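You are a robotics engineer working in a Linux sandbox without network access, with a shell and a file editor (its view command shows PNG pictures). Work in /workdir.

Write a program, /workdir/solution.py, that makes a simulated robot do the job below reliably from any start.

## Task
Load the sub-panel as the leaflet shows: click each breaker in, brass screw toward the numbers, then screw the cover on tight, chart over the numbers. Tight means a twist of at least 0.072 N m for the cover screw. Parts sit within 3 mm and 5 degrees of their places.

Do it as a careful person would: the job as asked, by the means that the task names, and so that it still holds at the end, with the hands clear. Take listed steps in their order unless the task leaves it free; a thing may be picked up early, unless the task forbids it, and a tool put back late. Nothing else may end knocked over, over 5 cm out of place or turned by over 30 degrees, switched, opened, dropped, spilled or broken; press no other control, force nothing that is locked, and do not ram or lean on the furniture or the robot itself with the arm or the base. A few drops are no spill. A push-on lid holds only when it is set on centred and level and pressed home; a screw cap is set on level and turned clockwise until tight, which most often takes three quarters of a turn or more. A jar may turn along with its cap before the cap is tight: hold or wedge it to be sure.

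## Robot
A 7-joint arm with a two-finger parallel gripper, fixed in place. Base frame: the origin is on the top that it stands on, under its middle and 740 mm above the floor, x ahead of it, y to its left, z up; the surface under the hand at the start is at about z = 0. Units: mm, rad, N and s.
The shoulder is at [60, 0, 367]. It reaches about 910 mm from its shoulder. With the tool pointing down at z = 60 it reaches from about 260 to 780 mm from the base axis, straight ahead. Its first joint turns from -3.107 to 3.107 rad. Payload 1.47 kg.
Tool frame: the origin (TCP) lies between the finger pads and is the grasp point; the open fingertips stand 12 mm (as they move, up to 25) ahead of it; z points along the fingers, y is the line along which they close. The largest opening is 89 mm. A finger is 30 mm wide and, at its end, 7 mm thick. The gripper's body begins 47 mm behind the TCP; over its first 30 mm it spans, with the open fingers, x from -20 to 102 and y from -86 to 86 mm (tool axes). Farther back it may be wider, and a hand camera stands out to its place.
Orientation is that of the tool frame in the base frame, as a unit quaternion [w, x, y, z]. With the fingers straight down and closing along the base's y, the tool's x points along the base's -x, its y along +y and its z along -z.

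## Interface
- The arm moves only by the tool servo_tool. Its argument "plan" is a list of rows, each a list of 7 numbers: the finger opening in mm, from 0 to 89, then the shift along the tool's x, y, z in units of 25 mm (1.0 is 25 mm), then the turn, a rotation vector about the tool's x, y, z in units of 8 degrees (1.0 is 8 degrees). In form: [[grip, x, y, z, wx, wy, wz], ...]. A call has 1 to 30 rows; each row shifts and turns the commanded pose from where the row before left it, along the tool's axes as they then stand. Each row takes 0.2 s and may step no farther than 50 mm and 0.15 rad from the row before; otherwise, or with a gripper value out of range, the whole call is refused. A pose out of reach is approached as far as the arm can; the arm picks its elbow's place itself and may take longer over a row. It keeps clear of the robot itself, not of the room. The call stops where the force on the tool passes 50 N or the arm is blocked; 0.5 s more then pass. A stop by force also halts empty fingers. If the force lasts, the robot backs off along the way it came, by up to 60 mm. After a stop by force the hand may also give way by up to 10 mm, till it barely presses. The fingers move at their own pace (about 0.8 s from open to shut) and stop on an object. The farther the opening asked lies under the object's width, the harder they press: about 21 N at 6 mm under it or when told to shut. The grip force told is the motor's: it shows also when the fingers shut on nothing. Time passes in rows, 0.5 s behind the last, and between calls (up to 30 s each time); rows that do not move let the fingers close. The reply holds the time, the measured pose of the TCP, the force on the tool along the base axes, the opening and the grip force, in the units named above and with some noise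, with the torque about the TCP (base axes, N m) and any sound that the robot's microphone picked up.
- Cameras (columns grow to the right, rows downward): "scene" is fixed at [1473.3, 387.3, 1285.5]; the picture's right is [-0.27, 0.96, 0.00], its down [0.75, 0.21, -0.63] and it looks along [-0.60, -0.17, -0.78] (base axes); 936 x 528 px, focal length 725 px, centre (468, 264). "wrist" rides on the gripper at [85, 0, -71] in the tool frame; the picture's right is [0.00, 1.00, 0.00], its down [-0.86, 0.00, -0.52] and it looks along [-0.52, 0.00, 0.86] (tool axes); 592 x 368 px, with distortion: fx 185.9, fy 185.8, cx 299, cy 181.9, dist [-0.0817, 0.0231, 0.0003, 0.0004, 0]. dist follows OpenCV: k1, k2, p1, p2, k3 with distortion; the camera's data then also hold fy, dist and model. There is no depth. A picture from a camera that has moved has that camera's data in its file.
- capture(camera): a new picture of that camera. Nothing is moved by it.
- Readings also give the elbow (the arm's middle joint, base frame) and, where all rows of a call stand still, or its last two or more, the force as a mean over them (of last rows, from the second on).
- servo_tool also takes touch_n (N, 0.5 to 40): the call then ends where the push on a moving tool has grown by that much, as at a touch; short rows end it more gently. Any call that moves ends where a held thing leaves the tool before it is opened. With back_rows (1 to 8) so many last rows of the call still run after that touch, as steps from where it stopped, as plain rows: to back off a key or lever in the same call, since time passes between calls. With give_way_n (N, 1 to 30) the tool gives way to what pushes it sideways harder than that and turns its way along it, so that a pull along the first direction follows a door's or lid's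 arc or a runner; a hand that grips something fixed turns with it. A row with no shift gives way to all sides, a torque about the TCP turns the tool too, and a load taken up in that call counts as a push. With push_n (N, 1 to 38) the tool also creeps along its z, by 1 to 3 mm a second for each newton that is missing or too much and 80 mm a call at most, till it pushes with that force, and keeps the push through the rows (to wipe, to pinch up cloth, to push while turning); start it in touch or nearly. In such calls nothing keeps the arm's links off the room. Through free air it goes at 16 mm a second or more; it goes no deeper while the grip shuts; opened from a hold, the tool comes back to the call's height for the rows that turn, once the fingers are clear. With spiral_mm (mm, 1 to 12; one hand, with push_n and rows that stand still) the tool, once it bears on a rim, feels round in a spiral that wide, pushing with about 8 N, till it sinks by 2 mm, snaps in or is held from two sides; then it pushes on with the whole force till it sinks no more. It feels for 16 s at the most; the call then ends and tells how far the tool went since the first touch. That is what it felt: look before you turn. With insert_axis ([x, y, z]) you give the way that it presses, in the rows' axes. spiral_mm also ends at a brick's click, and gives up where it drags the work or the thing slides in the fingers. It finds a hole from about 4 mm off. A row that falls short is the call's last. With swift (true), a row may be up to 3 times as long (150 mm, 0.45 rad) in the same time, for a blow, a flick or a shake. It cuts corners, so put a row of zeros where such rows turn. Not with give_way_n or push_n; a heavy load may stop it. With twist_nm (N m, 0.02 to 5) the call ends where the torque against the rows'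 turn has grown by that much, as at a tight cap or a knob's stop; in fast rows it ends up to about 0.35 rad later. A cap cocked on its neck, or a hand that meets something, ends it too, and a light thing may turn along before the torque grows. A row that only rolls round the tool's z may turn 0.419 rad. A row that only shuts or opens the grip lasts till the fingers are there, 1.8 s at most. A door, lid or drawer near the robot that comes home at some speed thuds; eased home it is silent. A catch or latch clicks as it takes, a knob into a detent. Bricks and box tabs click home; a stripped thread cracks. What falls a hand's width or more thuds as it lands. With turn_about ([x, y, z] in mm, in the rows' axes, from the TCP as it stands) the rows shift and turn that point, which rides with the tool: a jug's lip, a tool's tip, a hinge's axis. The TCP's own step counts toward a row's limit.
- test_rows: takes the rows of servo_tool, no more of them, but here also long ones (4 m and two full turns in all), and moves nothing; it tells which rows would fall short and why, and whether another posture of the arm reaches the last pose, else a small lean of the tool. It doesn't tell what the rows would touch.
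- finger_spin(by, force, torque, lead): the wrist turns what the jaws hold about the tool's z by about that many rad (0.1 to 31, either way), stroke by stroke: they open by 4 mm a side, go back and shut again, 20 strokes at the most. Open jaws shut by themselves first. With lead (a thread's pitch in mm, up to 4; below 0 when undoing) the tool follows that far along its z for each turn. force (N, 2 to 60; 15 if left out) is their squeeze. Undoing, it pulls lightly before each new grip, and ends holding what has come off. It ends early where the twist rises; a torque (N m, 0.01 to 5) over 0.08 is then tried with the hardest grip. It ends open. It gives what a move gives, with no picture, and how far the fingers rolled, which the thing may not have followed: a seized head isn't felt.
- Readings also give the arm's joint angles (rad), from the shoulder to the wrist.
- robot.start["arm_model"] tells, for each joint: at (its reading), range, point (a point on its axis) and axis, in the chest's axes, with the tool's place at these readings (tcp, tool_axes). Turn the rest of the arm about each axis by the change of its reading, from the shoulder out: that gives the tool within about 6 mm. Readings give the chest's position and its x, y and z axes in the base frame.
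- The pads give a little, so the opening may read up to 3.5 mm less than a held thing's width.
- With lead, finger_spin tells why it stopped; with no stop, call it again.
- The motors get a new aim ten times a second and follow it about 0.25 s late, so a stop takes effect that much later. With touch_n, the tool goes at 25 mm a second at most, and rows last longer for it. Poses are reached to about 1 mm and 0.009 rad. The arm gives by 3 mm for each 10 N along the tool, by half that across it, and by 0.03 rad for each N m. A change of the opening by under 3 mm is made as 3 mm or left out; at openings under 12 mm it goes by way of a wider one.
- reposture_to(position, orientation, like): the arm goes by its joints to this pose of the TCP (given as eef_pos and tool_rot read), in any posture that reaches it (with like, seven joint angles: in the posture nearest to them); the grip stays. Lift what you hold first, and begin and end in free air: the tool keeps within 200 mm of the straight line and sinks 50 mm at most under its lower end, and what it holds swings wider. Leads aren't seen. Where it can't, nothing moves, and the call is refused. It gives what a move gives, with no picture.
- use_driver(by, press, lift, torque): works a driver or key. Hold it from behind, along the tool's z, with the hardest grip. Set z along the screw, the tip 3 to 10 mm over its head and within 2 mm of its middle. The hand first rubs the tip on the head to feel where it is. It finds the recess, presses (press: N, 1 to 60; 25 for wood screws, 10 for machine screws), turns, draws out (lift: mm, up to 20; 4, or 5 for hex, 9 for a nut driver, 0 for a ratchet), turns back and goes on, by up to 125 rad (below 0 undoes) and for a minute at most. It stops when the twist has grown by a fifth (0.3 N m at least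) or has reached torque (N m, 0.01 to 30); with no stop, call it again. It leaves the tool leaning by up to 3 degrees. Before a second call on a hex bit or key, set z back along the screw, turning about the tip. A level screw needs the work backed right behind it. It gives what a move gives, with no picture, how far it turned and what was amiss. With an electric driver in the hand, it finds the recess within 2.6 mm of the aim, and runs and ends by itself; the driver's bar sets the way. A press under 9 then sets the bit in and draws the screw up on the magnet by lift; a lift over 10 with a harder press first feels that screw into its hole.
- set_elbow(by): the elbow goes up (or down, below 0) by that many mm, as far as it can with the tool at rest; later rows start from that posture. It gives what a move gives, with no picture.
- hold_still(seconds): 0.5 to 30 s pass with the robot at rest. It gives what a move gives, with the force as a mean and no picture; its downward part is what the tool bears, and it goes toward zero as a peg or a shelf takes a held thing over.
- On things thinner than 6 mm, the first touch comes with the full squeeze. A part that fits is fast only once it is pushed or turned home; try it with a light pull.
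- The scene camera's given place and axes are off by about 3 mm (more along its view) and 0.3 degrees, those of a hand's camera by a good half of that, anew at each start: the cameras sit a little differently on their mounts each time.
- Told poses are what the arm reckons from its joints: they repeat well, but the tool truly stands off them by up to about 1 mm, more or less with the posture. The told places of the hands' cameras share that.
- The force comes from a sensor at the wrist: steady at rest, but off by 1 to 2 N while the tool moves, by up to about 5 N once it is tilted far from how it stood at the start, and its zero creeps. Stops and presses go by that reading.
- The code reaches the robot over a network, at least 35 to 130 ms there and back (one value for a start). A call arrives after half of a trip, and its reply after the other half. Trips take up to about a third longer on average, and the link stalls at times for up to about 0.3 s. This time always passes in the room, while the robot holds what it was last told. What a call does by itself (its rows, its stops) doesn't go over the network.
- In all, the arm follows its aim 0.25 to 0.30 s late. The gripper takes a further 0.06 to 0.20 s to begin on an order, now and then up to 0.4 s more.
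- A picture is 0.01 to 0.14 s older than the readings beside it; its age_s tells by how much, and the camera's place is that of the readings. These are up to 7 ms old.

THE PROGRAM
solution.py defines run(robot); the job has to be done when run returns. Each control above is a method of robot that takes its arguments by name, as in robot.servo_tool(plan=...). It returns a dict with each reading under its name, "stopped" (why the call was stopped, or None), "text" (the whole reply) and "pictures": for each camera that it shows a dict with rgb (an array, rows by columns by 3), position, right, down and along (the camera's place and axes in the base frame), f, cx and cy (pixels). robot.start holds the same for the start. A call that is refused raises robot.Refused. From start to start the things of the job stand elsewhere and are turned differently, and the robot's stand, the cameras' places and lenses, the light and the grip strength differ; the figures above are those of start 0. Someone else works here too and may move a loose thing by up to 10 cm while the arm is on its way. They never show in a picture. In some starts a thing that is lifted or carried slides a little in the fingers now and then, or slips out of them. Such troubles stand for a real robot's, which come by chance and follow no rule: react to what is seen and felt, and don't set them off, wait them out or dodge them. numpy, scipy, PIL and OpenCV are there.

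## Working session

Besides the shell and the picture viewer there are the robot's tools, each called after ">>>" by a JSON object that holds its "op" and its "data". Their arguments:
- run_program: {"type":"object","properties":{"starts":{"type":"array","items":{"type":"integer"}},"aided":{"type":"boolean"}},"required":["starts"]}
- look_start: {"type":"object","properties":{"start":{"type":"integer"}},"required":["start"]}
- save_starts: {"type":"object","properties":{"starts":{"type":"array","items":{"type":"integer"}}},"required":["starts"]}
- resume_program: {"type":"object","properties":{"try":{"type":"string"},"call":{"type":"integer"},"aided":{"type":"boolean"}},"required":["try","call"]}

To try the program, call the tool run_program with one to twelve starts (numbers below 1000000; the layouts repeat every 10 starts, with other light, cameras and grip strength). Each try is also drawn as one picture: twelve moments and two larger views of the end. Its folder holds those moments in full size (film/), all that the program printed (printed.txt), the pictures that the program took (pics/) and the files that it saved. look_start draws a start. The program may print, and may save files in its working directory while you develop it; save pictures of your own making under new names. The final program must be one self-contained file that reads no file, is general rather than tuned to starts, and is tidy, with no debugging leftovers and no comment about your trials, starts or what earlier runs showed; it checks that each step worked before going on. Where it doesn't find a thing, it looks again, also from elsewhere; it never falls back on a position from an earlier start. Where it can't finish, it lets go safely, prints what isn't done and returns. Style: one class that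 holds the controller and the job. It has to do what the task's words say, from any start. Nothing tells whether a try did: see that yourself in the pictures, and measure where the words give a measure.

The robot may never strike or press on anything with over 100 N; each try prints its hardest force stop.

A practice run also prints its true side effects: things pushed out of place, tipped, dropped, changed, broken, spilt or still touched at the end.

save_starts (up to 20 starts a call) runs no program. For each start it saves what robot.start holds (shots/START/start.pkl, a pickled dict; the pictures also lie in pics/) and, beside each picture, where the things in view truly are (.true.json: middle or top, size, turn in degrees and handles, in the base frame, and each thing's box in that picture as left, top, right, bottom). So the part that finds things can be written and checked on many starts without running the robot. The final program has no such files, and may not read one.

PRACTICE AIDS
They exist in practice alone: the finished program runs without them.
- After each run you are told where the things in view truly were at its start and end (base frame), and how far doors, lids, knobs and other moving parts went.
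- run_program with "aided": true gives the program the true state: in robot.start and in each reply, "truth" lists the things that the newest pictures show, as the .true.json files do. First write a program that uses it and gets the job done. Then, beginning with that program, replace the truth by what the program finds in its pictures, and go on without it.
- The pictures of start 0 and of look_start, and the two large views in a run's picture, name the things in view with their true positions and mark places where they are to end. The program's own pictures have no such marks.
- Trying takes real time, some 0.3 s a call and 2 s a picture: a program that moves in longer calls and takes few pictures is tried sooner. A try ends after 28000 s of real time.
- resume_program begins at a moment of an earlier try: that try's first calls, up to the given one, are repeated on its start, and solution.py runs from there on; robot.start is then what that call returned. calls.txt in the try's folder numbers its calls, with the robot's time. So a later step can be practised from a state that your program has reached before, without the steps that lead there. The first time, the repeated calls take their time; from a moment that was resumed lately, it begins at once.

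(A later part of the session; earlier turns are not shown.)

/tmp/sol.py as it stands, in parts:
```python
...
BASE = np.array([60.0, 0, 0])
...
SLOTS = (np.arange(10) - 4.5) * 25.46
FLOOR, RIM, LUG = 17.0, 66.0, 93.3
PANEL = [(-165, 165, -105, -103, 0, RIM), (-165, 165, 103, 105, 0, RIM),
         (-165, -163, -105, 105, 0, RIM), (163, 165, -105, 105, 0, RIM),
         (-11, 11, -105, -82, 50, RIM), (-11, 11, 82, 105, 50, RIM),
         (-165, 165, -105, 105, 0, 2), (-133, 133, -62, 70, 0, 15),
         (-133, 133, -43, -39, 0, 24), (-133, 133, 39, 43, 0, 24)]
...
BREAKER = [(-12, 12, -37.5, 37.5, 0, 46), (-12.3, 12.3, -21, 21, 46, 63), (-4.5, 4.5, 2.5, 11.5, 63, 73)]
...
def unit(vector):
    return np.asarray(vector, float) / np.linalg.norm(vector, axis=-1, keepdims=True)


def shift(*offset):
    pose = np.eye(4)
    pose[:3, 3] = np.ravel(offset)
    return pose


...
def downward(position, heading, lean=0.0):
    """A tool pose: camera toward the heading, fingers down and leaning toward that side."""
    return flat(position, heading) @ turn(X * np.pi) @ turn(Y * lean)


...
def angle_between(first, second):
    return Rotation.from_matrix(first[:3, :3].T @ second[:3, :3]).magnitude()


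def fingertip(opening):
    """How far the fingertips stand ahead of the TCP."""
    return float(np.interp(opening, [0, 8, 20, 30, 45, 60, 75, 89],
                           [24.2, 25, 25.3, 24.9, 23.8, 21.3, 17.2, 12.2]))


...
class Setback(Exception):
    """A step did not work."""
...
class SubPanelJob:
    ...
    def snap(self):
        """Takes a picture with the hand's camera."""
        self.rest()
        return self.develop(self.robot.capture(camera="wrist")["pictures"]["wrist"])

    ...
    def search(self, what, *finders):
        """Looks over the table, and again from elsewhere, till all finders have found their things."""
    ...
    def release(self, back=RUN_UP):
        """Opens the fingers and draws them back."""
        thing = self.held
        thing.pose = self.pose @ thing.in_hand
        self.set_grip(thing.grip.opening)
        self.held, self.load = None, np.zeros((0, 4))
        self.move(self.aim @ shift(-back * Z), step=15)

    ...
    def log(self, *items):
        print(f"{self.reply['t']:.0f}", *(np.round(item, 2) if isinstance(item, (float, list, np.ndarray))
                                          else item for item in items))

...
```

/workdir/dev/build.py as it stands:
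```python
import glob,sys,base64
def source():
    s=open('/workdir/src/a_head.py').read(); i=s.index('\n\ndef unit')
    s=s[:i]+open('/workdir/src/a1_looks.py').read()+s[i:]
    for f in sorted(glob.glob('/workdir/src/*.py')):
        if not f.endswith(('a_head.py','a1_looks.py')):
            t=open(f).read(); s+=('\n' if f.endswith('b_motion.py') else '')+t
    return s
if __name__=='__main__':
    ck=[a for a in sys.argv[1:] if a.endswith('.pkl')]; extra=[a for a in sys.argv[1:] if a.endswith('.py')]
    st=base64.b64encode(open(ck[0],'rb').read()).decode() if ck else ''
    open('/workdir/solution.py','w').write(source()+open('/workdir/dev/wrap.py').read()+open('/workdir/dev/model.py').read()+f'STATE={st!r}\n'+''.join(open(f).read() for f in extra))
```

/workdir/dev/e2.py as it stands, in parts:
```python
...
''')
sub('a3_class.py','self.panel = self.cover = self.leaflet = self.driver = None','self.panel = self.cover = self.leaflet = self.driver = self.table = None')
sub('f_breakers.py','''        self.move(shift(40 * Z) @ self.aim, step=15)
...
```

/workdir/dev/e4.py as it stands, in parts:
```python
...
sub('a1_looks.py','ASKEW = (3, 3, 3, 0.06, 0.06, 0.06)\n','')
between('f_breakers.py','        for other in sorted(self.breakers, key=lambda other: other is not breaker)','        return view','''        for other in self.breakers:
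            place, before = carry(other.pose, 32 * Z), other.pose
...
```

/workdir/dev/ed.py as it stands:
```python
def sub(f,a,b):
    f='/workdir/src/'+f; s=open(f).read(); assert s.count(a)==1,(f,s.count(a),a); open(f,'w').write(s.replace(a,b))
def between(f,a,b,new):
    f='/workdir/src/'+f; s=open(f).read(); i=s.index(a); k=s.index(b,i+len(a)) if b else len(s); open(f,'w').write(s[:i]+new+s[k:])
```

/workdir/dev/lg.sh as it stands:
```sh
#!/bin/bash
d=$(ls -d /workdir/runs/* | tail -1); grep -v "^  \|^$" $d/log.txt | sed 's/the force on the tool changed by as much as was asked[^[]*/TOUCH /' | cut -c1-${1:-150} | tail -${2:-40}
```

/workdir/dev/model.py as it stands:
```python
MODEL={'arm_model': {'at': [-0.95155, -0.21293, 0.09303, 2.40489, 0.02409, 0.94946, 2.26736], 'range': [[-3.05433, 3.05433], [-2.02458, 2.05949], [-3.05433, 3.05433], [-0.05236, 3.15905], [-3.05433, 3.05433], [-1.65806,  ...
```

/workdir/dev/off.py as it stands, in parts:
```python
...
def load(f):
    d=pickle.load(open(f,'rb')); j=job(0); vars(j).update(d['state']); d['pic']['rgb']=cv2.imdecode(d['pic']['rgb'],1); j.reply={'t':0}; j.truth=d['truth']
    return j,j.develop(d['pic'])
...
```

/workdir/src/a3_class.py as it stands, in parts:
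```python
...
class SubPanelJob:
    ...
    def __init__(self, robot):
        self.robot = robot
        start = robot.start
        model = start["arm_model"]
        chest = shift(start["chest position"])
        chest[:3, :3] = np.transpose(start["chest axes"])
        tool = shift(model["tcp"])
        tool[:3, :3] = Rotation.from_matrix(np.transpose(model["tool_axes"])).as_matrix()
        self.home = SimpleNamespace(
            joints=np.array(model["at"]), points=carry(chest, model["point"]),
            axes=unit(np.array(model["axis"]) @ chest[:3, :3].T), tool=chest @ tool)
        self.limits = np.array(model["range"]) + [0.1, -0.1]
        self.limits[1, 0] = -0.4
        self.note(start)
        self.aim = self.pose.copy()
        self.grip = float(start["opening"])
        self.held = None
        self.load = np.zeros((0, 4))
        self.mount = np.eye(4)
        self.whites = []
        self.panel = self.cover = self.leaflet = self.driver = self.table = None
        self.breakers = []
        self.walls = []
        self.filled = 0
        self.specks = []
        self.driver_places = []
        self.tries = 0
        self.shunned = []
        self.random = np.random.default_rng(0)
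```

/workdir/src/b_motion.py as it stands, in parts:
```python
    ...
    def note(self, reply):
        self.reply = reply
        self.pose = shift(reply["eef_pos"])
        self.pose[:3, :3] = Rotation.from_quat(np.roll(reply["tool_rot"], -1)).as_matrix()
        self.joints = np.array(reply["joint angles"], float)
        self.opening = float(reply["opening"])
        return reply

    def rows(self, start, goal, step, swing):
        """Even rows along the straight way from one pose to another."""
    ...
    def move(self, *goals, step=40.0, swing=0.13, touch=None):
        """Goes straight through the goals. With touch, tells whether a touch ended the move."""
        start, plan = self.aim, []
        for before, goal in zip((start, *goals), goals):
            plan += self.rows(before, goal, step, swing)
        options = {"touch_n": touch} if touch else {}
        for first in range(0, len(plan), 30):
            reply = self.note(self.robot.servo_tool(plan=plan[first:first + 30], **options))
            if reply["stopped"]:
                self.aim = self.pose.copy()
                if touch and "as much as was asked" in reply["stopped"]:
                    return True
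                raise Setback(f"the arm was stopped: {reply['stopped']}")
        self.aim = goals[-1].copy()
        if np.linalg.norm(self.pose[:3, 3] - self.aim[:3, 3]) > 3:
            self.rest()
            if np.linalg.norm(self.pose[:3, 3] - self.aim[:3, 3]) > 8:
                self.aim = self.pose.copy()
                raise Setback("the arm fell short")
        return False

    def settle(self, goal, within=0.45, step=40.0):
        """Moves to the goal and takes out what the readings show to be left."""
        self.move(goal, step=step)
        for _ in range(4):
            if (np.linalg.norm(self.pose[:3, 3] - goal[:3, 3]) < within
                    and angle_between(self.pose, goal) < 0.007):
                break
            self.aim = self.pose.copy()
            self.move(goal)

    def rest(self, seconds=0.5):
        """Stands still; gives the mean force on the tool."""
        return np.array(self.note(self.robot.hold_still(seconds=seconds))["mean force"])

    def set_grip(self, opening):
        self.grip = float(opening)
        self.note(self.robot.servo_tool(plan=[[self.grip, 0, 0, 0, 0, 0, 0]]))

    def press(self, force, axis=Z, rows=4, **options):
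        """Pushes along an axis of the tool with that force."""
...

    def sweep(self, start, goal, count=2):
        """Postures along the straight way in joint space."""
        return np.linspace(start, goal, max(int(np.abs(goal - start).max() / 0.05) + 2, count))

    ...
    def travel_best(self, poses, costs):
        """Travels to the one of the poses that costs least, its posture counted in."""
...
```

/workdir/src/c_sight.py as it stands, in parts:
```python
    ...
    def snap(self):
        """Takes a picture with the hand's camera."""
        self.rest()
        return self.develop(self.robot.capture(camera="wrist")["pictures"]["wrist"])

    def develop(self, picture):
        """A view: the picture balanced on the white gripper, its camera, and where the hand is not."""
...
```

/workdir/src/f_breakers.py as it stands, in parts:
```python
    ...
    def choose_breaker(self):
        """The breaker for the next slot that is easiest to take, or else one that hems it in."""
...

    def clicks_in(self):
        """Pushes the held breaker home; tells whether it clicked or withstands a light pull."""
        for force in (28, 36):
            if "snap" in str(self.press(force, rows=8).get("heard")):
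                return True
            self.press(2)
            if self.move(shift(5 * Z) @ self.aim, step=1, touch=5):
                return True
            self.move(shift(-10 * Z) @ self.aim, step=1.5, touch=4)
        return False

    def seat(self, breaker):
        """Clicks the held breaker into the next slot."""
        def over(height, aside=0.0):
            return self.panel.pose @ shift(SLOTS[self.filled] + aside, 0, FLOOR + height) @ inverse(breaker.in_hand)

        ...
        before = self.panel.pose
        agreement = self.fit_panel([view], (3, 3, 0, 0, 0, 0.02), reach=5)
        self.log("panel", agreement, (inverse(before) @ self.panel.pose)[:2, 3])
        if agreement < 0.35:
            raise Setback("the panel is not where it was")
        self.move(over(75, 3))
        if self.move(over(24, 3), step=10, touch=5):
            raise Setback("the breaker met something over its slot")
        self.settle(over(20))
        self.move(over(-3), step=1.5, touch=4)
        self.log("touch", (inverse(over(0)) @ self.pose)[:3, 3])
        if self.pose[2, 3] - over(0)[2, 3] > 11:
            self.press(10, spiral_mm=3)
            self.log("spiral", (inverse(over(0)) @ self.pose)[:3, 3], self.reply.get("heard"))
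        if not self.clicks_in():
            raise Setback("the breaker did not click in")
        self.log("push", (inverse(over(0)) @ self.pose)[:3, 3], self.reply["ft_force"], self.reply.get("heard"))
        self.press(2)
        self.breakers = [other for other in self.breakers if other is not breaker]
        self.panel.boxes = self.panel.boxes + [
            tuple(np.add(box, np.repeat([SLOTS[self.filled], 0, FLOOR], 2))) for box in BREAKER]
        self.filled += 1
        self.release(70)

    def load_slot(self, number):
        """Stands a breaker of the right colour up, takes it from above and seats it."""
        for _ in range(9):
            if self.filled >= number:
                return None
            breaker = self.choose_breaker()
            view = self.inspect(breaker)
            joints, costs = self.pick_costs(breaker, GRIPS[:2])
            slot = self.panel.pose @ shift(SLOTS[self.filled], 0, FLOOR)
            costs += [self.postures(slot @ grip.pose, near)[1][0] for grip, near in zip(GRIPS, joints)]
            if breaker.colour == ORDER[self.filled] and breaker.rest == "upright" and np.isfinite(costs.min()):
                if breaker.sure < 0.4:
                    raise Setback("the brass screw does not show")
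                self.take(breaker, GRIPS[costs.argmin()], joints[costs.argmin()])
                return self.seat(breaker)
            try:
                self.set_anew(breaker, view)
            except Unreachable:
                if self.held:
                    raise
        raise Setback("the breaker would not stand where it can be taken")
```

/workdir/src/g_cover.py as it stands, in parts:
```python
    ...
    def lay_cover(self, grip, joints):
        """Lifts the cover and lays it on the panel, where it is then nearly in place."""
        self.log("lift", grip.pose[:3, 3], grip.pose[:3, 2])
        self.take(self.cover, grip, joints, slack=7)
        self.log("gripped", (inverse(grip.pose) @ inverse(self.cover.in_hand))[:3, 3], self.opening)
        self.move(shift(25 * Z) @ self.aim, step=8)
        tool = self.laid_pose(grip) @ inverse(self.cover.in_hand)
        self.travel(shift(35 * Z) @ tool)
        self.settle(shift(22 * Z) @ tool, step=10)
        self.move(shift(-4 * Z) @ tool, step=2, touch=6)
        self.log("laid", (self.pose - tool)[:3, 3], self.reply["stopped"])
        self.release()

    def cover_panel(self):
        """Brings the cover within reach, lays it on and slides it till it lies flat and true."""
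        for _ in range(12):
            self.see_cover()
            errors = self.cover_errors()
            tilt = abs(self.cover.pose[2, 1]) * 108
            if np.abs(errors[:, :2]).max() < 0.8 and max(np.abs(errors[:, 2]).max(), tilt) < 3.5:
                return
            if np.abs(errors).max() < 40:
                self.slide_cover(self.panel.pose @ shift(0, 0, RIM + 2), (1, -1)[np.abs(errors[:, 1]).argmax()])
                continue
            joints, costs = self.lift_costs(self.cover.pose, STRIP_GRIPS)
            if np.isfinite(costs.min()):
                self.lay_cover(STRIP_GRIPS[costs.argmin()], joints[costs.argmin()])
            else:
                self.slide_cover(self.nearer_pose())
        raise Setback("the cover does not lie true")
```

```bash
cd /workdir/dev; f(){ awk -v a=$2 -v b=$3 '$1>=a && $1<=b' ../runs/031_start$1/trace.txt | sed "s/torque=[^]]*]//; s/stopped=.*//; s/servo_tool//; s/'plan': //; s/ t=[0-9.]*//; s/opening=[0-9.]*//; s/'insert_axis.*]}//" | cut -c1-150; echo; }; f 51 117 127; f 56 226 233; f 50 720 729; f 52 606 616; grep -h "spiral" ../runs/0[23]*/log.txt | wc -l; cat > /tmp/a.py <<'E'
import re,glob,numpy as np
R=[]
for f in glob.glob('/workdir/runs/031*/trace.txt'):
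    L=open(f).read().split('\n')
    for i,l in enumerate(L):
        if "'push_n': 28.0" in l:
            g=lambda l,k:np.array(eval(re.search(k+r'=(\[[^]]*\])',l)[1]))
            p=g(l,'eef_pos'); F=g(l,'ft_force')-g(L[i-1],'ft_force'); u=p[:2]-[60,0]; r=np.linalg.norm(u); u/=r
            R.append((r,F[:2]@u,F[1]*u[0]-F[0]*u[1],F[2],p[2]-g(L[i-1],'eef_pos')[2],(p-g(L[i-1],'eef_pos'))[:2]@u))
R=np.array(R)
for lo in range(400,700,50):
    s=R[(R[:,0]>lo)&(R[:,0]<lo+50)]
    if len(s): print(lo,len(s),s.mean(0).round(1),s.std(0).round(1))
E
./py /tmp/a.py
```

```text
117  {(1, [1.0, -0.2, 15.8], 0.0)} eef_pos=[517.4, 63.9, 163.0] ft_force=[0.1, -0.1, -0.7]  
118  {(6, [-0.6, -0.1, 51.0], 0.0), 'touch_n': 5} eef_pos=[516.9, 63.5, 112.0] ft_force=[0.0, 0.1, -0.6]  
119  {(1, [3.0, 0.0, 4.0], 0.0)} eef_pos=[515.4, 61.8, 108.2] ft_force=[1.2, 0.8, -0.2]  
120  {(1, [0.6, 0.3, -0.2], 0.0)} eef_pos=[515.0, 62.1, 108.7] ft_force=[2.9, 1.5, -1.3]  
121  {(1, [0.5, -0.2, 0.3], 0.0)} eef_pos=[514.9, 62.6, 109.0] ft_force=[2.6, 2.8, -0.7]  
122  {(1, [0.8, -0.6, 0.6], 0.0)} eef_pos=[515.1, 62.3, 108.5] ft_force=[2.1, 3.2, 0.3]  
123  {(1, [0.7, -0.3, 0.1], 0.0)} eef_pos=[513.6, 58.9, 107.1] ft_force=[1.2, 0.8, -0.5]   heard=pop
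124 hold_still {'seconds': 0.5} eef_pos=[513.6, 59.0, 107.0] ft_force=[1.0, 0.7, -0.7]  
125  {(16, [-0.3, -0.0, 23.0], 0.0), 'touch_n': 4} eef_pos=[514.6, 60.1, 96.4] ft_force=[2.2, 1.8, -0.1]   
126  {(8, [0.0, 0.0, 0.0], 0.0), 'push_n': 28.0,  eef_pos=[515.4, 62.5, 86.7] ft_force=[-7.5, 3.6, 26.1]   heard=snap
127  {(4, [0.0, 0.0, 0.0], 0.0), 'push_n': 2.0,  eef_pos=[515.3, 62.5, 86.7] ft_force=[5.1, 5.1, -0.3]  

226  {(1, [1.5, -0.2, 15.5], 0.0)} eef_pos=[598.0, 25.5, 163.8] ft_force=[0.3, -0.1, -1.1]  
227  {(6, [-0.1, -0.2, 51.0], 0.0), 'touch_n': 5} eef_pos=[598.2, 26.0, 112.5] ft_force=[0.1, 0.0, -1.0]  
228  {(1, [3.0, -0.0, 4.0], 0.0)} eef_pos=[596.3, 24.6, 109.0] ft_force=[1.7, 1.1, -0.8]  
229  {(1, [0.6, -0.4, 0.5], 0.0)} eef_pos=[596.7, 24.3, 108.0] ft_force=[2.2, 1.8, -0.8]  
230  {(1, [0.7, 0.1, -0.5], 0.0)} eef_pos=[595.9, 23.6, 108.6] ft_force=[3.2, 2.6, -1.5]   heard=pop
231  {(16, [-0.1, -0.1, 23.0], 0.0), 'touch_n': 4} eef_pos=[595.8, 23.4, 96.3] ft_force=[2.6, 1.5, -2.1]   
232  {(8, [0.0, 0.0, 0.0], 0.0), 'push_n': 28.0,  eef_pos=[596.9, 25.3, 87.9] ft_force=[-10.9, 3.4, 27.1]   heard=snap, snap
233  {(4, [0.0, 0.0, 0.0], 0.0), 'push_n': 2.0,  eef_pos=[596.6, 25.2, 87.9] ft_force=[3.9, 4.6, -0.6]  

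720  {(1, [0.0, 0.0, 0.0], 42.0)} eef_pos=[493.7, -11.2, 108.5] ft_force=[0.2, -0.5, 0.6]  
721  {(1, [0.0, 0.0, 0.0], 0.0)} eef_pos=[493.7, -11.3, 108.5] ft_force=[0.3, -0.8, 0.8]  
722  {(3, [-0.2, -3.7, 0.5], 0.0), 'touch_n': 9} eef_pos=[496.8, -13.2, 108.7] ft_force=[-0.3, -0.4, 0.7]  
723  {(1, [0.0, 0.0, 0.0], 0.0)} eef_pos=[496.8, -13.2, 108.7] ft_force=[0.3, -0.8, 0.9]  
724  {(1, [0.5, -0.2, 0.2], 0.0)} eef_pos=[497.3, -14.9, 107.7] ft_force=[2.3, -3.3, 0.6]  
725  {(1, [-0.3, 1.3, -0.9], 0.0)} eef_pos=[497.2, -14.9, 107.3] ft_force=[3.9, -3.7, 0.4]  
726  {(1, [-0.4, 1.2, -1.3], 0.0)} eef_pos=[496.3, -13.5, 108.7] ft_force=[3.5, -3.4, 0.3]   heard=pop, pop, pop, pop
727  {(1, [0.0, 0.0, 0.0], 42.0)} eef_pos=[496.3, -14.1, 108.3] ft_force=[0.2, -0.3, 0.4]   heard=snap, snap
728  {(4, [0.0, -0.0, -45.0], 42.0)} eef_pos=[491.4, -7.7, 155.3] ft_force=[0.0, -0.5, 0.5]  
729 hold_still {'seconds': 0.5} eef_pos=[491.2, -7.8, 154.8] ft_force=[0.2, -0.5, 0.5]  

606  {(1, [0.0, 0.0, 0.0], 42.0)} eef_pos=[527.6, -36.2, 108.8] ft_force=[0.2, -0.1, 0.3]  
607  {(1, [0.0, 0.0, 0.0], 0.0)} eef_pos=[527.6, -36.2, 108.8] ft_force=[-0.2, 0.1, 0.4]  
608  {(2, [0.3, 1.7, -0.2], 0.0), 'touch_n': 9} eef_pos=[526.8, -36.2, 108.8] ft_force=[0.8, -1.2, 0.3]  
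609  {(1, [0.0, 0.0, 0.0], 0.0)} eef_pos=[526.7, -36.2, 108.8] ft_force=[0.6, -1.7, 0.4]  
610  {(1, [-0.1, 0.8, 0.1], 0.0)} eef_pos=[524.5, -36.5, 108.7] ft_force=[-2.7, 1.0, -0.2]  
611  {(1, [-0.2, -1.4, -0.3], 0.0)} eef_pos=[524.5, -36.6, 108.8] ft_force=[-4.9, -0.5, 0.5]  
612  {(1, [-0.3, -1.4, -0.2], 0.0)} eef_pos=[524.5, -36.5, 108.8] ft_force=[-7.0, -0.6, 0.4]  
613  {(1, [-0.2, -1.4, -0.2], 0.0)} eef_pos=[528.1, -36.4, 109.0] ft_force=[-4.6, -0.2, 0.5]   heard=pop, pop, pop, pop, pop, pop
614  {(1, [0.0, 0.0, 0.0], 42.0)} eef_pos=[528.6, -35.5, 109.1] ft_force=[-0.2, -0.3, 0.4]   heard=snap, snap
615  {(4, [0.0, -0.0, -45.0], 42.0)} eef_pos=[533.5, -34.3, 154.7] ft_force=[0.2, -0.2, 0.4]  
616 hold_still {'seconds': 0.5} eef_pos=[533.4, -34.3, 154.3] ft_force=[0.3, -0.2, 0.5]  

2
400 4 [ 4.317e+02 -1.200e+01  4.000e-01  2.700e+01 -3.900e+00  2.000e-01] [9.6 1.1 0.9 0.8 2.4 0.4]
450 23 [ 4.77e+02 -1.22e+01  3.00e-01  2.66e+01 -3.60e+00  5.00e-01] [12.6  1.8  1.2  1.4  2.5  0.6]
500 29 [524.3 -13.2  -0.   27.   -3.1   0.7] [14.9  1.2  1.3  1.2  1.8  0.5]
550 25 [ 5.755e+02 -1.400e+01  4.000e-01  2.730e+01 -4.000e+00  1.200e+00] [14.7  2.1  1.2  1.4  2.   0.7]
600 15 [ 6.246e+02 -1.500e+01 -1.000e-01  2.730e+01 -4.100e+00  1.500e+00] [11.7  1.1  1.3  1.3  2.4  0.7]
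650 1 [ 6.523e+02 -1.740e+01 -1.500e+00  2.770e+01 -7.800e+00  3.000e-01] [0. 0. 0. 0. 0. 0.]
```

```bash
cd /workdir/dev; cat > /tmp/e.py <<'E'
from ed import *
between('b_motion.py','    def settle(','    def rest(','''    def settle(self, goal, within=0.45, step=40.0):
        """Moves to the goal and takes out what the readings show to be left, short of pushing aside."""
        free = np.array(self.reply["ft_force"][:2])
        self.move(goal, step=step)
        for _ in range(4):
            there = np.linalg.norm(self.pose[:3, 3] - goal[:3, 3]) < within and angle_between(self.pose, goal) < 0.007
            if there or np.linalg.norm(self.reply["ft_force"][:2] - free) > 1.2:
                break
            self.aim = self.pose.copy()
            self.move(goal)

''')
sub('b_motion.py','''        self.opening = float(reply["opening"])
''','''        self.opening = float(reply["opening"])
        sounds = str(reply.get("heard"))
        self.clicked += sounds.count("snap") - sounds.count("pop")
''')
sub('a3_class.py','''        self.note(start)
''','''        self.clicked = 0
        self.note(start)
''')
E
./py /tmp/e.py; cat > x3.py <<'E'
def experiment(j):
    j.walls=[]; j.clicked=0
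    for slot,tilt in ((9,0.3),(8,0.3),(7,0.2),(6,0.4),(5,0.3),(4,0.15),(3,0.45),(2,0.0)):
        top=j.panel.pose@shift(SLOTS[slot],-16,FLOOR+63)
        poses=np.array([top@downward(fingertip(0)*Z,side*np.pi/2) for side in (1,-1)])
        tool=poses[j.travel_best(shift(25*Z)@poses,np.zeros(2))] if slot==9 else poses[k]
        if slot==9: k=int(np.argmin([angle_between(p,j.pose) for p in poses])); j.set_grip(0)
        j.move(shift(16*Z)@tool); j.settle(shift(5*Z)@tool); f0=np.array(j.reply['ft_force'])
        j.move(shift(-3*Z)@tool,step=0.7,touch=2)
        j.log('touch',slot,(j.pose-tool)[:3,3],j.reply.get('heard'))
        u=unit((j.pose[:3,3]-BASE)*[1,1,0]); ax=unit(-Z-tilt*u)@j.pose[:3,:3]
        for F in (6,12,20,28):
            r=j.press(F,ax,rows=5); f=r['ft_force']-f0
            j.log(' ',tilt,F,np.array([f@u,f@np.cross(Z,u),f[2]]),(j.pose-tool)[:3,3],r.get('heard'))
        j.press(1,ax); j.move(shift(16*Z)@j.pose)
    j.snap()
E
ls ../runs/031_start52/ck_*; python3 build.py ../runs/031_start52/ck_668.pkl x3.py
```

```text
../runs/031_start52/ck_0.pkl
../runs/031_start52/ck_105.pkl
../runs/031_start52/ck_155.pkl
../runs/031_start52/ck_182.pkl
../runs/031_start52/ck_227.pkl
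../runs/031_start52/ck_276.pkl
../runs/031_start52/ck_32.pkl
../runs/031_start52/ck_327.pkl
../runs/031_start52/ck_370.pkl
../runs/031_start52/ck_437.pkl
../runs/031_start52/ck_476.pkl
../runs/031_start52/ck_56.pkl
../runs/031_start52/ck_668.pkl
../runs/031_start52/ck_734.pkl
```

>>> {"op": "resume_program", "data": {"try": "031_start52", "call": 668, "aided": true}}

```text
start 52: the program ran to its end; ended at 1140 s after 99 calls; force stops 0; side effects: none; picture: runs/033_start52/film.png
truly, at the start (base frame, mm): grey sub-panel middle [534.0, -184.0, 33.0], turned 95.0 degrees; sub-panel cover middle [895.0, -140.0, 26.0], turned -66.0 degrees; twenty amp breaker middle [3.0, -406.0, 12.0], turned 94.0 degrees; ground fault breaker middle [131.0, -453.0, 12.0], turned -86.0 degrees; ground fault breaker middle [331.0, -164.0, 12.0], turned -37.0 degrees; fifteen amp breaker middle [201.0, -141.0, 37.0], turned 0.0 degrees; twenty amp breaker middle [196.0, -43.0, 12.0], turned 3.0 degrees; fifteen amp breaker middle [217.0, -337.0, 12.0], turned 174.0 degrees; ground fault breaker middle [211.0, -234.0, 12.0], turned 177.0 degrees; fifteen amp breaker middle [331.0, -282.0, 12.0], turned 125.0 degrees; twenty amp breaker middle [107.0, -329.0, 37.0], turned 91.0 degrees; fifteen amp breaker middle [295.0, -401.0, 12.0], turned 2.0 degrees; cover screw middle [76.0, -205.0, 4.0], turned -54.0 degrees; cover screw middle [29.0, -321.0, 4.0], turned 131.0 degrees
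truly, at the end (base frame, mm): grey sub-panel middle [535.0, -184.0, 33.0], turned 95.0 degrees; sub-panel cover middle [535.0, -184.0, 79.0], turned 95.0 degrees; twenty amp breaker middle [536.0, -197.0, 53.0], turned 95.0 degrees; ground fault breaker middle [540.0, -248.0, 53.0], turned 95.0 degrees; ground fault breaker middle [531.0, -146.0, 53.0], turned 95.0 degrees; fifteen amp breaker middle [538.0, -222.0, 53.0], turned 95.0 degrees; twenty amp breaker middle [527.0, -96.0, 53.0], turned 95.0 degrees; fifteen amp breaker middle [529.0, -121.0, 53.0], turned 95.0 degrees; ground fault breaker middle [543.0, -273.0, 53.0], turned 95.0 degrees; fifteen amp breaker middle [525.0, -70.0, 53.0], turned 95.0 degrees; twenty amp breaker middle [545.0, -298.0, 53.0], turned 95.0 degrees; fifteen amp breaker middle [534.0, -172.0, 53.0], turned 95.0 degrees; cross screwdriver middle [473.0, -404.0, 15.0], turned 7.0 degrees; leaflet middle [379.0, 129.0, 133.0], turned 0.0 degrees
filled 10 calls 767
```

```bash
cd /workdir/dev; ./lg.sh 130 50
```

```text
678 t1028 touch 9 [-0.45 -0.44  0.8 ] None
679 t1030   0.3 6 [-1.41 -0.    6.  ] [-0.45 -0.44  0.7 ] None
680 t1032   0.3 12 [-2.73  0.72 13.1 ] [-0.45 -0.44  0.7 ] None
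681 t1033   0.3 20 [-6.41  0.29 23.2 ] [-0.35 -0.44  0.7 ] None
682 t1035   0.3 28 [-7.06  0.6  31.6 ] [-0.45 -0.44  0.7 ] None
690 t1043 touch 8 [0.2  0.02 0.8 ] None
691 t1045   0.3 6 [-0.98  0.83  5.2 ] [0.3  0.02 0.7 ] None
692 t1046   0.3 12 [-3.43  0.35 12.7 ] [0.3  0.02 0.7 ] None
693 t1048   0.3 20 [-5.02 -0.37 21.6 ] [0.3  0.02 0.7 ] None
694 t1050   0.3 28 [-7.84  0.51 31.1 ] [0.3  0.02 0.7 ] None
700 t1056 touch 7 [ 0.24 -0.31  0.8 ] None
701 t1058   0.2 6 [-1.31 -0.12  5.5 ] [ 0.24 -0.31  0.7 ] None
702 t1060   0.2 12 [-4.92 -0.08 11.9 ] [ 0.34 -0.31  0.7 ] None
703 t1061   0.2 20 [-8.25 -0.39 21.5 ] [ 0.44 -0.31  0.7 ] None
704 t1063   0.2 28 [-11.13   0.44  30.9 ] [ 0.44 -0.41  0.6 ] None
713 t1072 touch 6 [-0.22  0.16  0.8 ] None
714 t1073   0.4 6 [-2.29 -0.37  7.8 ] [-0.22  0.06  0.8 ] None
715 t1075   0.4 12 [-1.98  0.35 13.7 ] [-0.22  0.06  0.8 ] None
716 t1077   0.4 20 [-3.13  0.01 22.1 ] [-0.22  0.16  0.7 ] None
717 t1078   0.4 28 [-5.23  0.74 32.3 ] [-0.22  0.16  0.7 ] None
723 t1085 touch 5 [-0.18  0.33  0.6 ] None
724 t1087   0.3 6 [-2.72 -0.1   7.3 ] [-0.08  0.33  0.6 ] None
725 t1088   0.3 12 [-4.63  0.83 14.5 ] [-0.08  0.33  0.5 ] None
726 t1090   0.3 20 [-6.11  0.52 22.6 ] [-0.08  0.33  0.5 ] None
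727 t1091   0.3 28 [-7.53  0.03 31.1 ] [-0.08  0.33  0.5 ] None
736 t1102 touch 4 [0.06 0.6  0.8 ] None
737 t1103   0.15 6 [-4.36  0.42  6.4 ] [0.16 0.5  0.8 ] None
738 t1105   0.15 12 [-6.29  1.49 13.3 ] [0.16 0.5  0.7 ] None
739 t1107   0.15 20 [-8.82  1.35 20.6 ] [0.16 0.4  0.7 ] None
740 t1108   0.15 28 [-14.29   1.32  30.8 ] [0.16 0.3  0.6 ] None
749 t1117 touch 3 [0.01 0.07 0.9 ] None
750 t1119   0.45 6 [ 0.31 -0.19  5.8 ] [0.01 0.17 0.9 ] None
751 t1120   0.45 12 [-0.82 -0.37 13.5 ] [-0.09  0.17  0.9 ] None
752 t1122   0.45 20 [-1.2  -0.75 22.6 ] [-0.19  0.27  0.9 ] None
753 t1124   0.45 28 [-3.3  -0.71 32.3 ] [-0.19  0.17  0.8 ] None
759 t1130 touch 2 [0.15 0.23 0.8 ] None
760 t1132   0.0 6 [-3.44 -0.26  6.  ] [0.25 0.13 0.8 ] None
761 t1134   0.0 12 [-6.93 -0.2  11.9 ] [0.35 0.03 0.8 ] None
762 t1135   0.0 20 [-11.36  -0.05  19.9 ] [ 0.45 -0.07  0.7 ] None
763 t1137   0.0 28 [-15.61  -0.04  27.9 ] [ 0.45 -0.17  0.7 ] None
767 t1140 END 63.65 0.94
```

```bash
cd /workdir/dev; cat > x3.py <<'E'
def experiment(j):
    j.walls=[]; j.clicked=0
    k=None
    for slot,way in ((9,-1),(7,-1),(4,-1),(0,-1)):
        top=j.panel.pose@shift(SLOTS[slot],-16,FLOOR+63)
        poses=np.array([top@downward(fingertip(0)*Z,side*np.pi/2) for side in (1,-1)])
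        if k is None: k=j.travel_best(shift(25*Z)@poses,np.zeros(2)); j.set_grip(0)
        tool=poses[k]; P=j.panel.pose[:3,:3]
        j.move(shift(16*Z)@tool)
        side=shift(P@[0,-24,0])@tool if slot else shift(P@[-23,12,0])@tool
        d=P@([0,1,0] if slot else [1,0,0])
        if slot==9: side=shift(P@[23,12,0])@tool; d=P@[-1,0,0]
        j.move(shift(16*Z)@side,shift(-6*Z)@side,step=10)
        for i in range(18):
            j.move(shift(d*1.0)@j.aim)
            if j.reply.get('heard') or np.linalg.norm(j.reply['ft_force'])>25: break
        j.log('pushed',slot,i,j.reply['ft_force'],j.reply.get('heard'))
        j.move(shift(-6*Z)@side,shift(16*Z)@side,step=5); j.log(j.reply.get('heard'),j.clicked)
        j.snap()
    for slot in range(9,-1,-1):
        tool=j.panel.pose@shift(SLOTS[slot],-16,FLOOR+63)@downward(fingertip(0)*Z,(1,-1)[k]*np.pi/2)
        j.move(shift(16*Z)@tool); j.settle(shift(5*Z)@tool); f0=np.array(j.reply['ft_force'])
        j.move(shift(-3*Z)@tool,step=0.7,touch=2)
        j.log('touch',slot,(j.pose-tool)[:3,3],j.reply.get('heard'))
        u=unit((j.pose[:3,3]-BASE)*[1,1,0]); ax=unit(-Z-0.5*u)@j.pose[:3,:3]
        for F in (6,12,20,28):
            r=j.press(F,ax,rows=5); f=r['ft_force']-f0
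            if r.get('heard') or F==28: j.log(' ',F,np.array([f@u,f@np.cross(Z,u),f[2]]),(j.pose-tool)[:3,3],r.get('heard'))
        j.press(1,ax); j.move(shift(16*Z)@j.pose)
    j.log(j.clicked); j.snap()
E
python3 build.py ../runs/031_start52/ck_476.pkl x3.py
```

```text
(no output)
```

>>> {"op": "resume_program", "data": {"try": "031_start52", "call": 476, "aided": true}}

```text
start 52: the program ran to its end; ended at 932 s after 177 calls; force stops 0; side effects: none; picture: runs/034_start52/film.png
truly, at the start (base frame, mm): grey sub-panel middle [534.0, -184.0, 33.0], turned 95.0 degrees; sub-panel cover middle [895.0, -140.0, 26.0], turned -66.0 degrees; twenty amp breaker middle [3.0, -406.0, 12.0], turned 94.0 degrees; ground fault breaker middle [131.0, -453.0, 12.0], turned -86.0 degrees; ground fault breaker middle [331.0, -164.0, 12.0], turned -37.0 degrees; fifteen amp breaker middle [201.0, -141.0, 37.0], turned 0.0 degrees; twenty amp breaker middle [196.0, -43.0, 12.0], turned 3.0 degrees; fifteen amp breaker middle [217.0, -337.0, 12.0], turned 174.0 degrees; ground fault breaker middle [211.0, -234.0, 12.0], turned 177.0 degrees; fifteen amp breaker middle [331.0, -282.0, 12.0], turned 125.0 degrees; twenty amp breaker middle [107.0, -329.0, 37.0], turned 91.0 degrees; fifteen amp breaker middle [295.0, -401.0, 12.0], turned 2.0 degrees; cover screw middle [76.0, -205.0, 4.0], turned -54.0 degrees; cover screw middle [29.0, -321.0, 4.0], turned 131.0 degrees
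truly, at the end (base frame, mm): grey sub-panel middle [534.0, -184.0, 33.0], turned 95.0 degrees; sub-panel cover middle [895.0, -140.0, 26.0], turned -66.0 degrees; twenty amp breaker middle [535.0, -197.0, 53.0], turned 95.0 degrees; ground fault breaker middle [540.0, -248.0, 53.0], turned 95.0 degrees; ground fault breaker middle [531.0, -146.0, 53.0], turned 95.0 degrees; fifteen amp breaker middle [538.0, -222.0, 53.0], turned 95.0 degrees; twenty amp breaker middle [527.0, -96.0, 53.0], turned 95.0 degrees; fifteen amp breaker middle [529.0, -121.0, 53.0], turned 95.0 degrees; ground fault breaker middle [542.0, -273.0, 53.0], turned 95.0 degrees; fifteen amp breaker middle [524.0, -70.0, 53.0], turned 95.0 degrees; twenty amp breaker middle [545.0, -298.0, 53.0], turned 95.0 degrees; fifteen amp breaker middle [533.0, -172.0, 53.0], turned 95.0 degrees; cross screwdriver middle [473.0, -404.0, 15.0], turned 7.0 degrees
filled 10 calls 653
```

```bash
cd /workdir/dev; ./lg.sh 130 50
```

```text
487 t739 pushed 9 6 [0.1 2.8 0.7] pop, pop
488 t741 snap, snap 0
502 t753 pushed 7 8 [1.6 0.9 1.2] pop
503 t755 None -1
516 t766 pushed 4 8 [1.6 0.7 1.5] pop
517 t768 None -2
528 t778 pushed 0 6 [ 0.6 -2.1  0. ] pop, pop
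529 t780 snap, snap -2
538 t791 touch 9 [0.   0.51 0.5 ] None
542 t797   28 [-0.49  0.64 30.8 ] [-0.3   0.61  0.4 ] None
549 t805 touch 8 [-0.12  0.08  0.8 ] None
553 t811   28 [-1.23  0.57 30.9 ] [-0.32 -0.12  0.7 ] None
558 t817 touch 7 [-0.34 -0.26  1.9 ] None
561 t821   20 [-0.75  0.12 22.4 ] [-0.44  0.24  0.7 ] snap
562 t823   28 [-1.04  0.46 31.8 ] [-0.54  0.24  0.7 ] None
571 t832 touch 6 [-0.16  0.3   1.  ] None
575 t839   28 [ 0.1 -0.7 31. ] [-0.46  0.5   0.9 ] None
584 t848 touch 5 [0.22 0.07 1.  ] None
588 t854   28 [-0.29  0.22 30.5 ] [-0.08  0.37  1.  ] None
595 t862 touch 4 [0.2  0.03 1.7 ] None
598 t866   20 [ 0.19  0.61 20.8 ] [0.   0.03 0.6 ] snap
599 t868   28 [ 0.75  1.37 30.7 ] [-0.2   0.13  0.6 ] None
608 t877 touch 3 [ 0.78 -0.11  0.8 ] None
612 t884   28 [-1.63  0.7  31.6 ] [0.58 0.19 0.8 ] None
619 t892 touch 2 [ 0.16 -0.25  0.9 ] None
623 t898   28 [-0.   -0.22 31.5 ] [-0.24  0.05  0.9 ] None
632 t907 touch 1 [ 0.14 -0.08  1.  ] None
636 t914   28 [-0.17 -0.32 30.4 ] [-0.16  0.32  1.  ] None
645 t923 touch 0 [-0.68 -0.32  0.6 ] None
649 t929   28 [-0.37  0.82 30.8 ] [-0.98  0.08  0.6 ] None
651 t931 0
653 t932 END 93.72 1.14
```

```bash
cd /workdir/dev; cat > /tmp/e.py <<'E'
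from ed import *
sub('c_sight.py','''        return self.develop(self.robot.capture(camera="wrist")["pictures"]["wrist"])''','''        return self.develop(self.listen(self.robot.capture(camera="wrist"))["pictures"]["wrist"])''')
sub('b_motion.py','''        sounds = str(reply.get("heard"))
        self.clicked += sounds.count("snap") - sounds.count("pop")
        return reply
''','''        return self.listen(reply)

    def listen(self, reply):
        """Keeps count of the breakers that are fast: one snaps as it takes and pops as it lets go."""
        sounds = str(reply.get("heard"))
        self.clicked += sounds.count("snap") - sounds.count("pop")
        return reply
''')
sub('b_motion.py','''    def sweep(''','''    def plumb(self):
        """The way, in the tool's axes, to push straight down: the arm gives outward under load."""
        return unit(-Z - 0.5 * unit((self.pose[:3, 3] - BASE) * [1, 1, 0])) @ self.pose[:3, :3]

    def sweep(''')
sub('f_breakers.py','''        self.settle(over(20))
        self.move(over(-3), step=1.5, touch=4)''','''        self.settle(over(20, 0.6))
        self.move(shift(-23 * Z) @ self.aim, step=1.5, touch=4)''')
between('f_breakers.py','        self.panel.boxes = self.panel.boxes + [','        self.release(70)','''        self.fill(self.filled + 1)
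''')
sub('f_breakers.py','''    def clicks_in(''','''    def fill(self, count):
        """Notes how many slots hold their breakers."""
        self.filled = count
        self.panel.boxes = PANEL + [tuple(np.add(box, np.repeat([x, 0, FLOOR], 2)))
                                    for x in SLOTS[:count] for box in BREAKER]

    def press_home(self):
        """Where breakers were heard to come loose, pushes on the heads, clear of the toggles."""
        for x in SLOTS[:self.filled][::-1]:
            if self.clicked == self.filled:
                return
            poses = np.array([self.panel.pose @ downward([x, -16, FLOOR + BREAKER[1][5] + fingertip(0)], heading)
                              for heading in (np.pi / 2, -np.pi / 2)])
            tool = poses[self.travel_best(shift(45 * Z) @ poses, np.zeros(2))]
            self.set_grip(0)
            self.move(shift(9 * Z) @ tool, step=10, touch=2)
            self.settle(shift(6 * Z) @ tool)
            if not self.move(shift(-3 * Z) @ tool, step=0.7, touch=2):
                raise Setback("a breaker has left its slot")
            self.log("press", x, (self.pose - tool)[:3, 3], self.clicked)
            for force in (12, 28, 1):
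                self.press(force, self.plumb(), rows=5)
            self.log("pressed", (self.pose - tool)[:3, 3], self.clicked)
            self.move(shift(45 * Z) @ self.pose)
        self.clicked = self.filled

    def clicks_in(''')
between('f_breakers.py','        for _ in range(9):','            breaker = self.choose_breaker()','''        for _ in range(12):
            self.press_home()
            if self.filled >= number:
                return
''')
sub('f_breakers.py','''                return self.seat(breaker)
''','''                self.seat(breaker)
                continue
''')
sub('g_cover.py','''        self.log("gripped",''','''        self.load[:, 3] += 15  # The plate sags and sways.
        self.log("gripped",''')
E
./py /tmp/e.py; for s in 50 55; do echo == $s; sed -n '/stage 16/,$p' ../runs/031_start$s/log.txt | grep -v "carry\|again\|breakers" | cut -c1-200 | head -32; done
```

```text
== 50
1233 t2117 CHECKPOINT 1233 stage 16
1237 t2123 driver 0.65 [-3.3  -1.48 -0.27] [690.97 -75.48  14.96]
1245 t2135 took 33.3 [ 0.9   0.   -0.44]
1263 t2171 recess 6 1.02 [-0.24  0.22  2.7 ]
1286 t2202 twists 160.0 [ 0.    0.01  0.04  0.06  0.04  0.02  0.03  0.03 -0.01  0.01  0.03 -0.06 -0.02 -0.05 -0.08 -0.08 -0.05 -0.07 -0.1  -0.06 -0.09] [541.2  155.02  67.81] None
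1381 t2393 SETBACK the driver did not find the screw's recess
1415 t2439 driver 0.68 [-3.69 -0.4  -0.3 ] [690.05 -75.17  14.96]
1427 t2456 took 33.3 [ 0.9   0.   -0.44]
1521 t2613 SETBACK the driver did not find the screw's recess
1555 t2657 driver 0.69 [-0.78 -0.45 -0.42] [691.86 -72.91  14.63]
1567 t2674 took 32.6 [ 0.9   0.   -0.44]
1581 t2704 recess 4 -0.22 [-0.95 -0.56  1.9 ]
1601 t2729 twists 120.0 [ 0.   -0.   -0.03 -0.03 -0.01 -0.02 -0.07 -0.09 -0.06 -0.08 -0.02  0.03  0.09  0.11  0.15  0.16  0.21  0.33] [541.6  155.98  68.98] None
1604 t2733 CHECKPOINT 1604 stage 17
1697 t2890 SETBACK the driver did not find the screw's recess
1732 t2936 driver 0.7 [-1.03  1.78 -0.1 ] [693.94 -75.82  14.98]
1743 t2950 took 33.3 [ 0.9   0.   -0.44]
1752 t2973 recess 1 1.32 [-0.31 -0.4   1.7 ]
1763 t2986 twists 60.0 [ 0.   -0.    0.02  0.03 -0.02  0.05  0.06  0.18  0.19] [671.22  24.06  68.55] None
1766 t2991 CHECKPOINT 1766 stage 18
1779 t3014 driver 0.66 [-0.95 -2.09 -0.09] [694.84 -79.11  14.97]
1784 t3021 END 1390.52 152.49
== 55
986 t1791 CHECKPOINT 986 stage 16
990 t1796 driver 0.69 [-0.62  0.58 -0.44] [ 635.13 -155.95   14.61]
993 t1802 shift 33.5 [ 0.07  0.34 -0.94] [-203.74   47.1   -13.85]
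1014 t1836 driver 0.82 [-1.11 -0.58 -0.1 ] [ 442.37 -240.64   14.98]
1031 t1857 took 33.1 [ 0.9   0.   -0.44]
1045 t1881 recess 1 2.2 [-0.91  0.51  2.3 ]
1065 t1904 twists 100.0 [0.   0.02 0.03 0.03 0.03 0.06 0.06 0.08 0.1  0.1  0.13 0.13 0.12 0.15 0.15 0.14 0.18 0.18] [542.    81.86  67.86] None
1075 t1916 CHECKPOINT 1075 stage 17
1168 t2106 SETBACK the driver did not find the screw's recess
1210 t2158 driver 0.77 [-0.58 -2.57 -0.43] [ 440.52 -238.59   14.61]
1219 t2172 took 33.1 [ 0.9   0.   -0.44]
1232 t2194 recess 0 1.38 [-0.3  -0.27  0.8 ]
1255 t2223 twists 136.0 [ 0.    0.03  0.06  0.06  0.07  0.1   0.08  0.11  0.11  0.1   0.11  0.08  0.14  0.09  0.09  0.09  0.04  0.01 -0.02 -0.01 -0.05] [675.53 -47.51  67.83] None
1280 t2276 recess 9 -0.5 [ 0.99 -1.65  2.4 ]
1291 t2288 twists 48.0 [0.   0.03 0.04 0.04 0.1  0.11 0.13 0.18 0.17] [671.59 -48.01  68.94] None
1294 t2292 CHECKPOINT 1294 stage 18
1294 t2292 SETBACK no free way there
1322 t2326 driver 0.0 [ 4.6 -0.   0. ] [670.92 -44.99  14.68]
1322 t2326 SETBACK the driver is not where it was
1343 t2350 find panel 0.69
1347 t2359 driver 0.0 [5.29 0.   0.  ] [670.95 -39.71  14.63]
1347 t2359 SETBACK the driver is not where it was
1368 t2382 find panel 0.69
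1372 t2391 driver 0.0 [ 0.21 -0.    0.  ] [670.95 -39.51  14.99]
1372 t2391 SETBACK the driver is not where it was
1394 t2416 find panel 0.69
1398 t2426 driver 0.0 [ 5.27  0.   -0.  ] [670.97 -34.25  14.63]
1398 t2426 SETBACK the driver is not where it was
1419 t2449 find panel 0.69
1423 t2459 driver 0.0 [0.29 0.   0.  ] [670.97 -33.96  14.98]
1423 t2459 SETBACK the driver is not where it was
1428 t2465 END 1162.53 122.7
```

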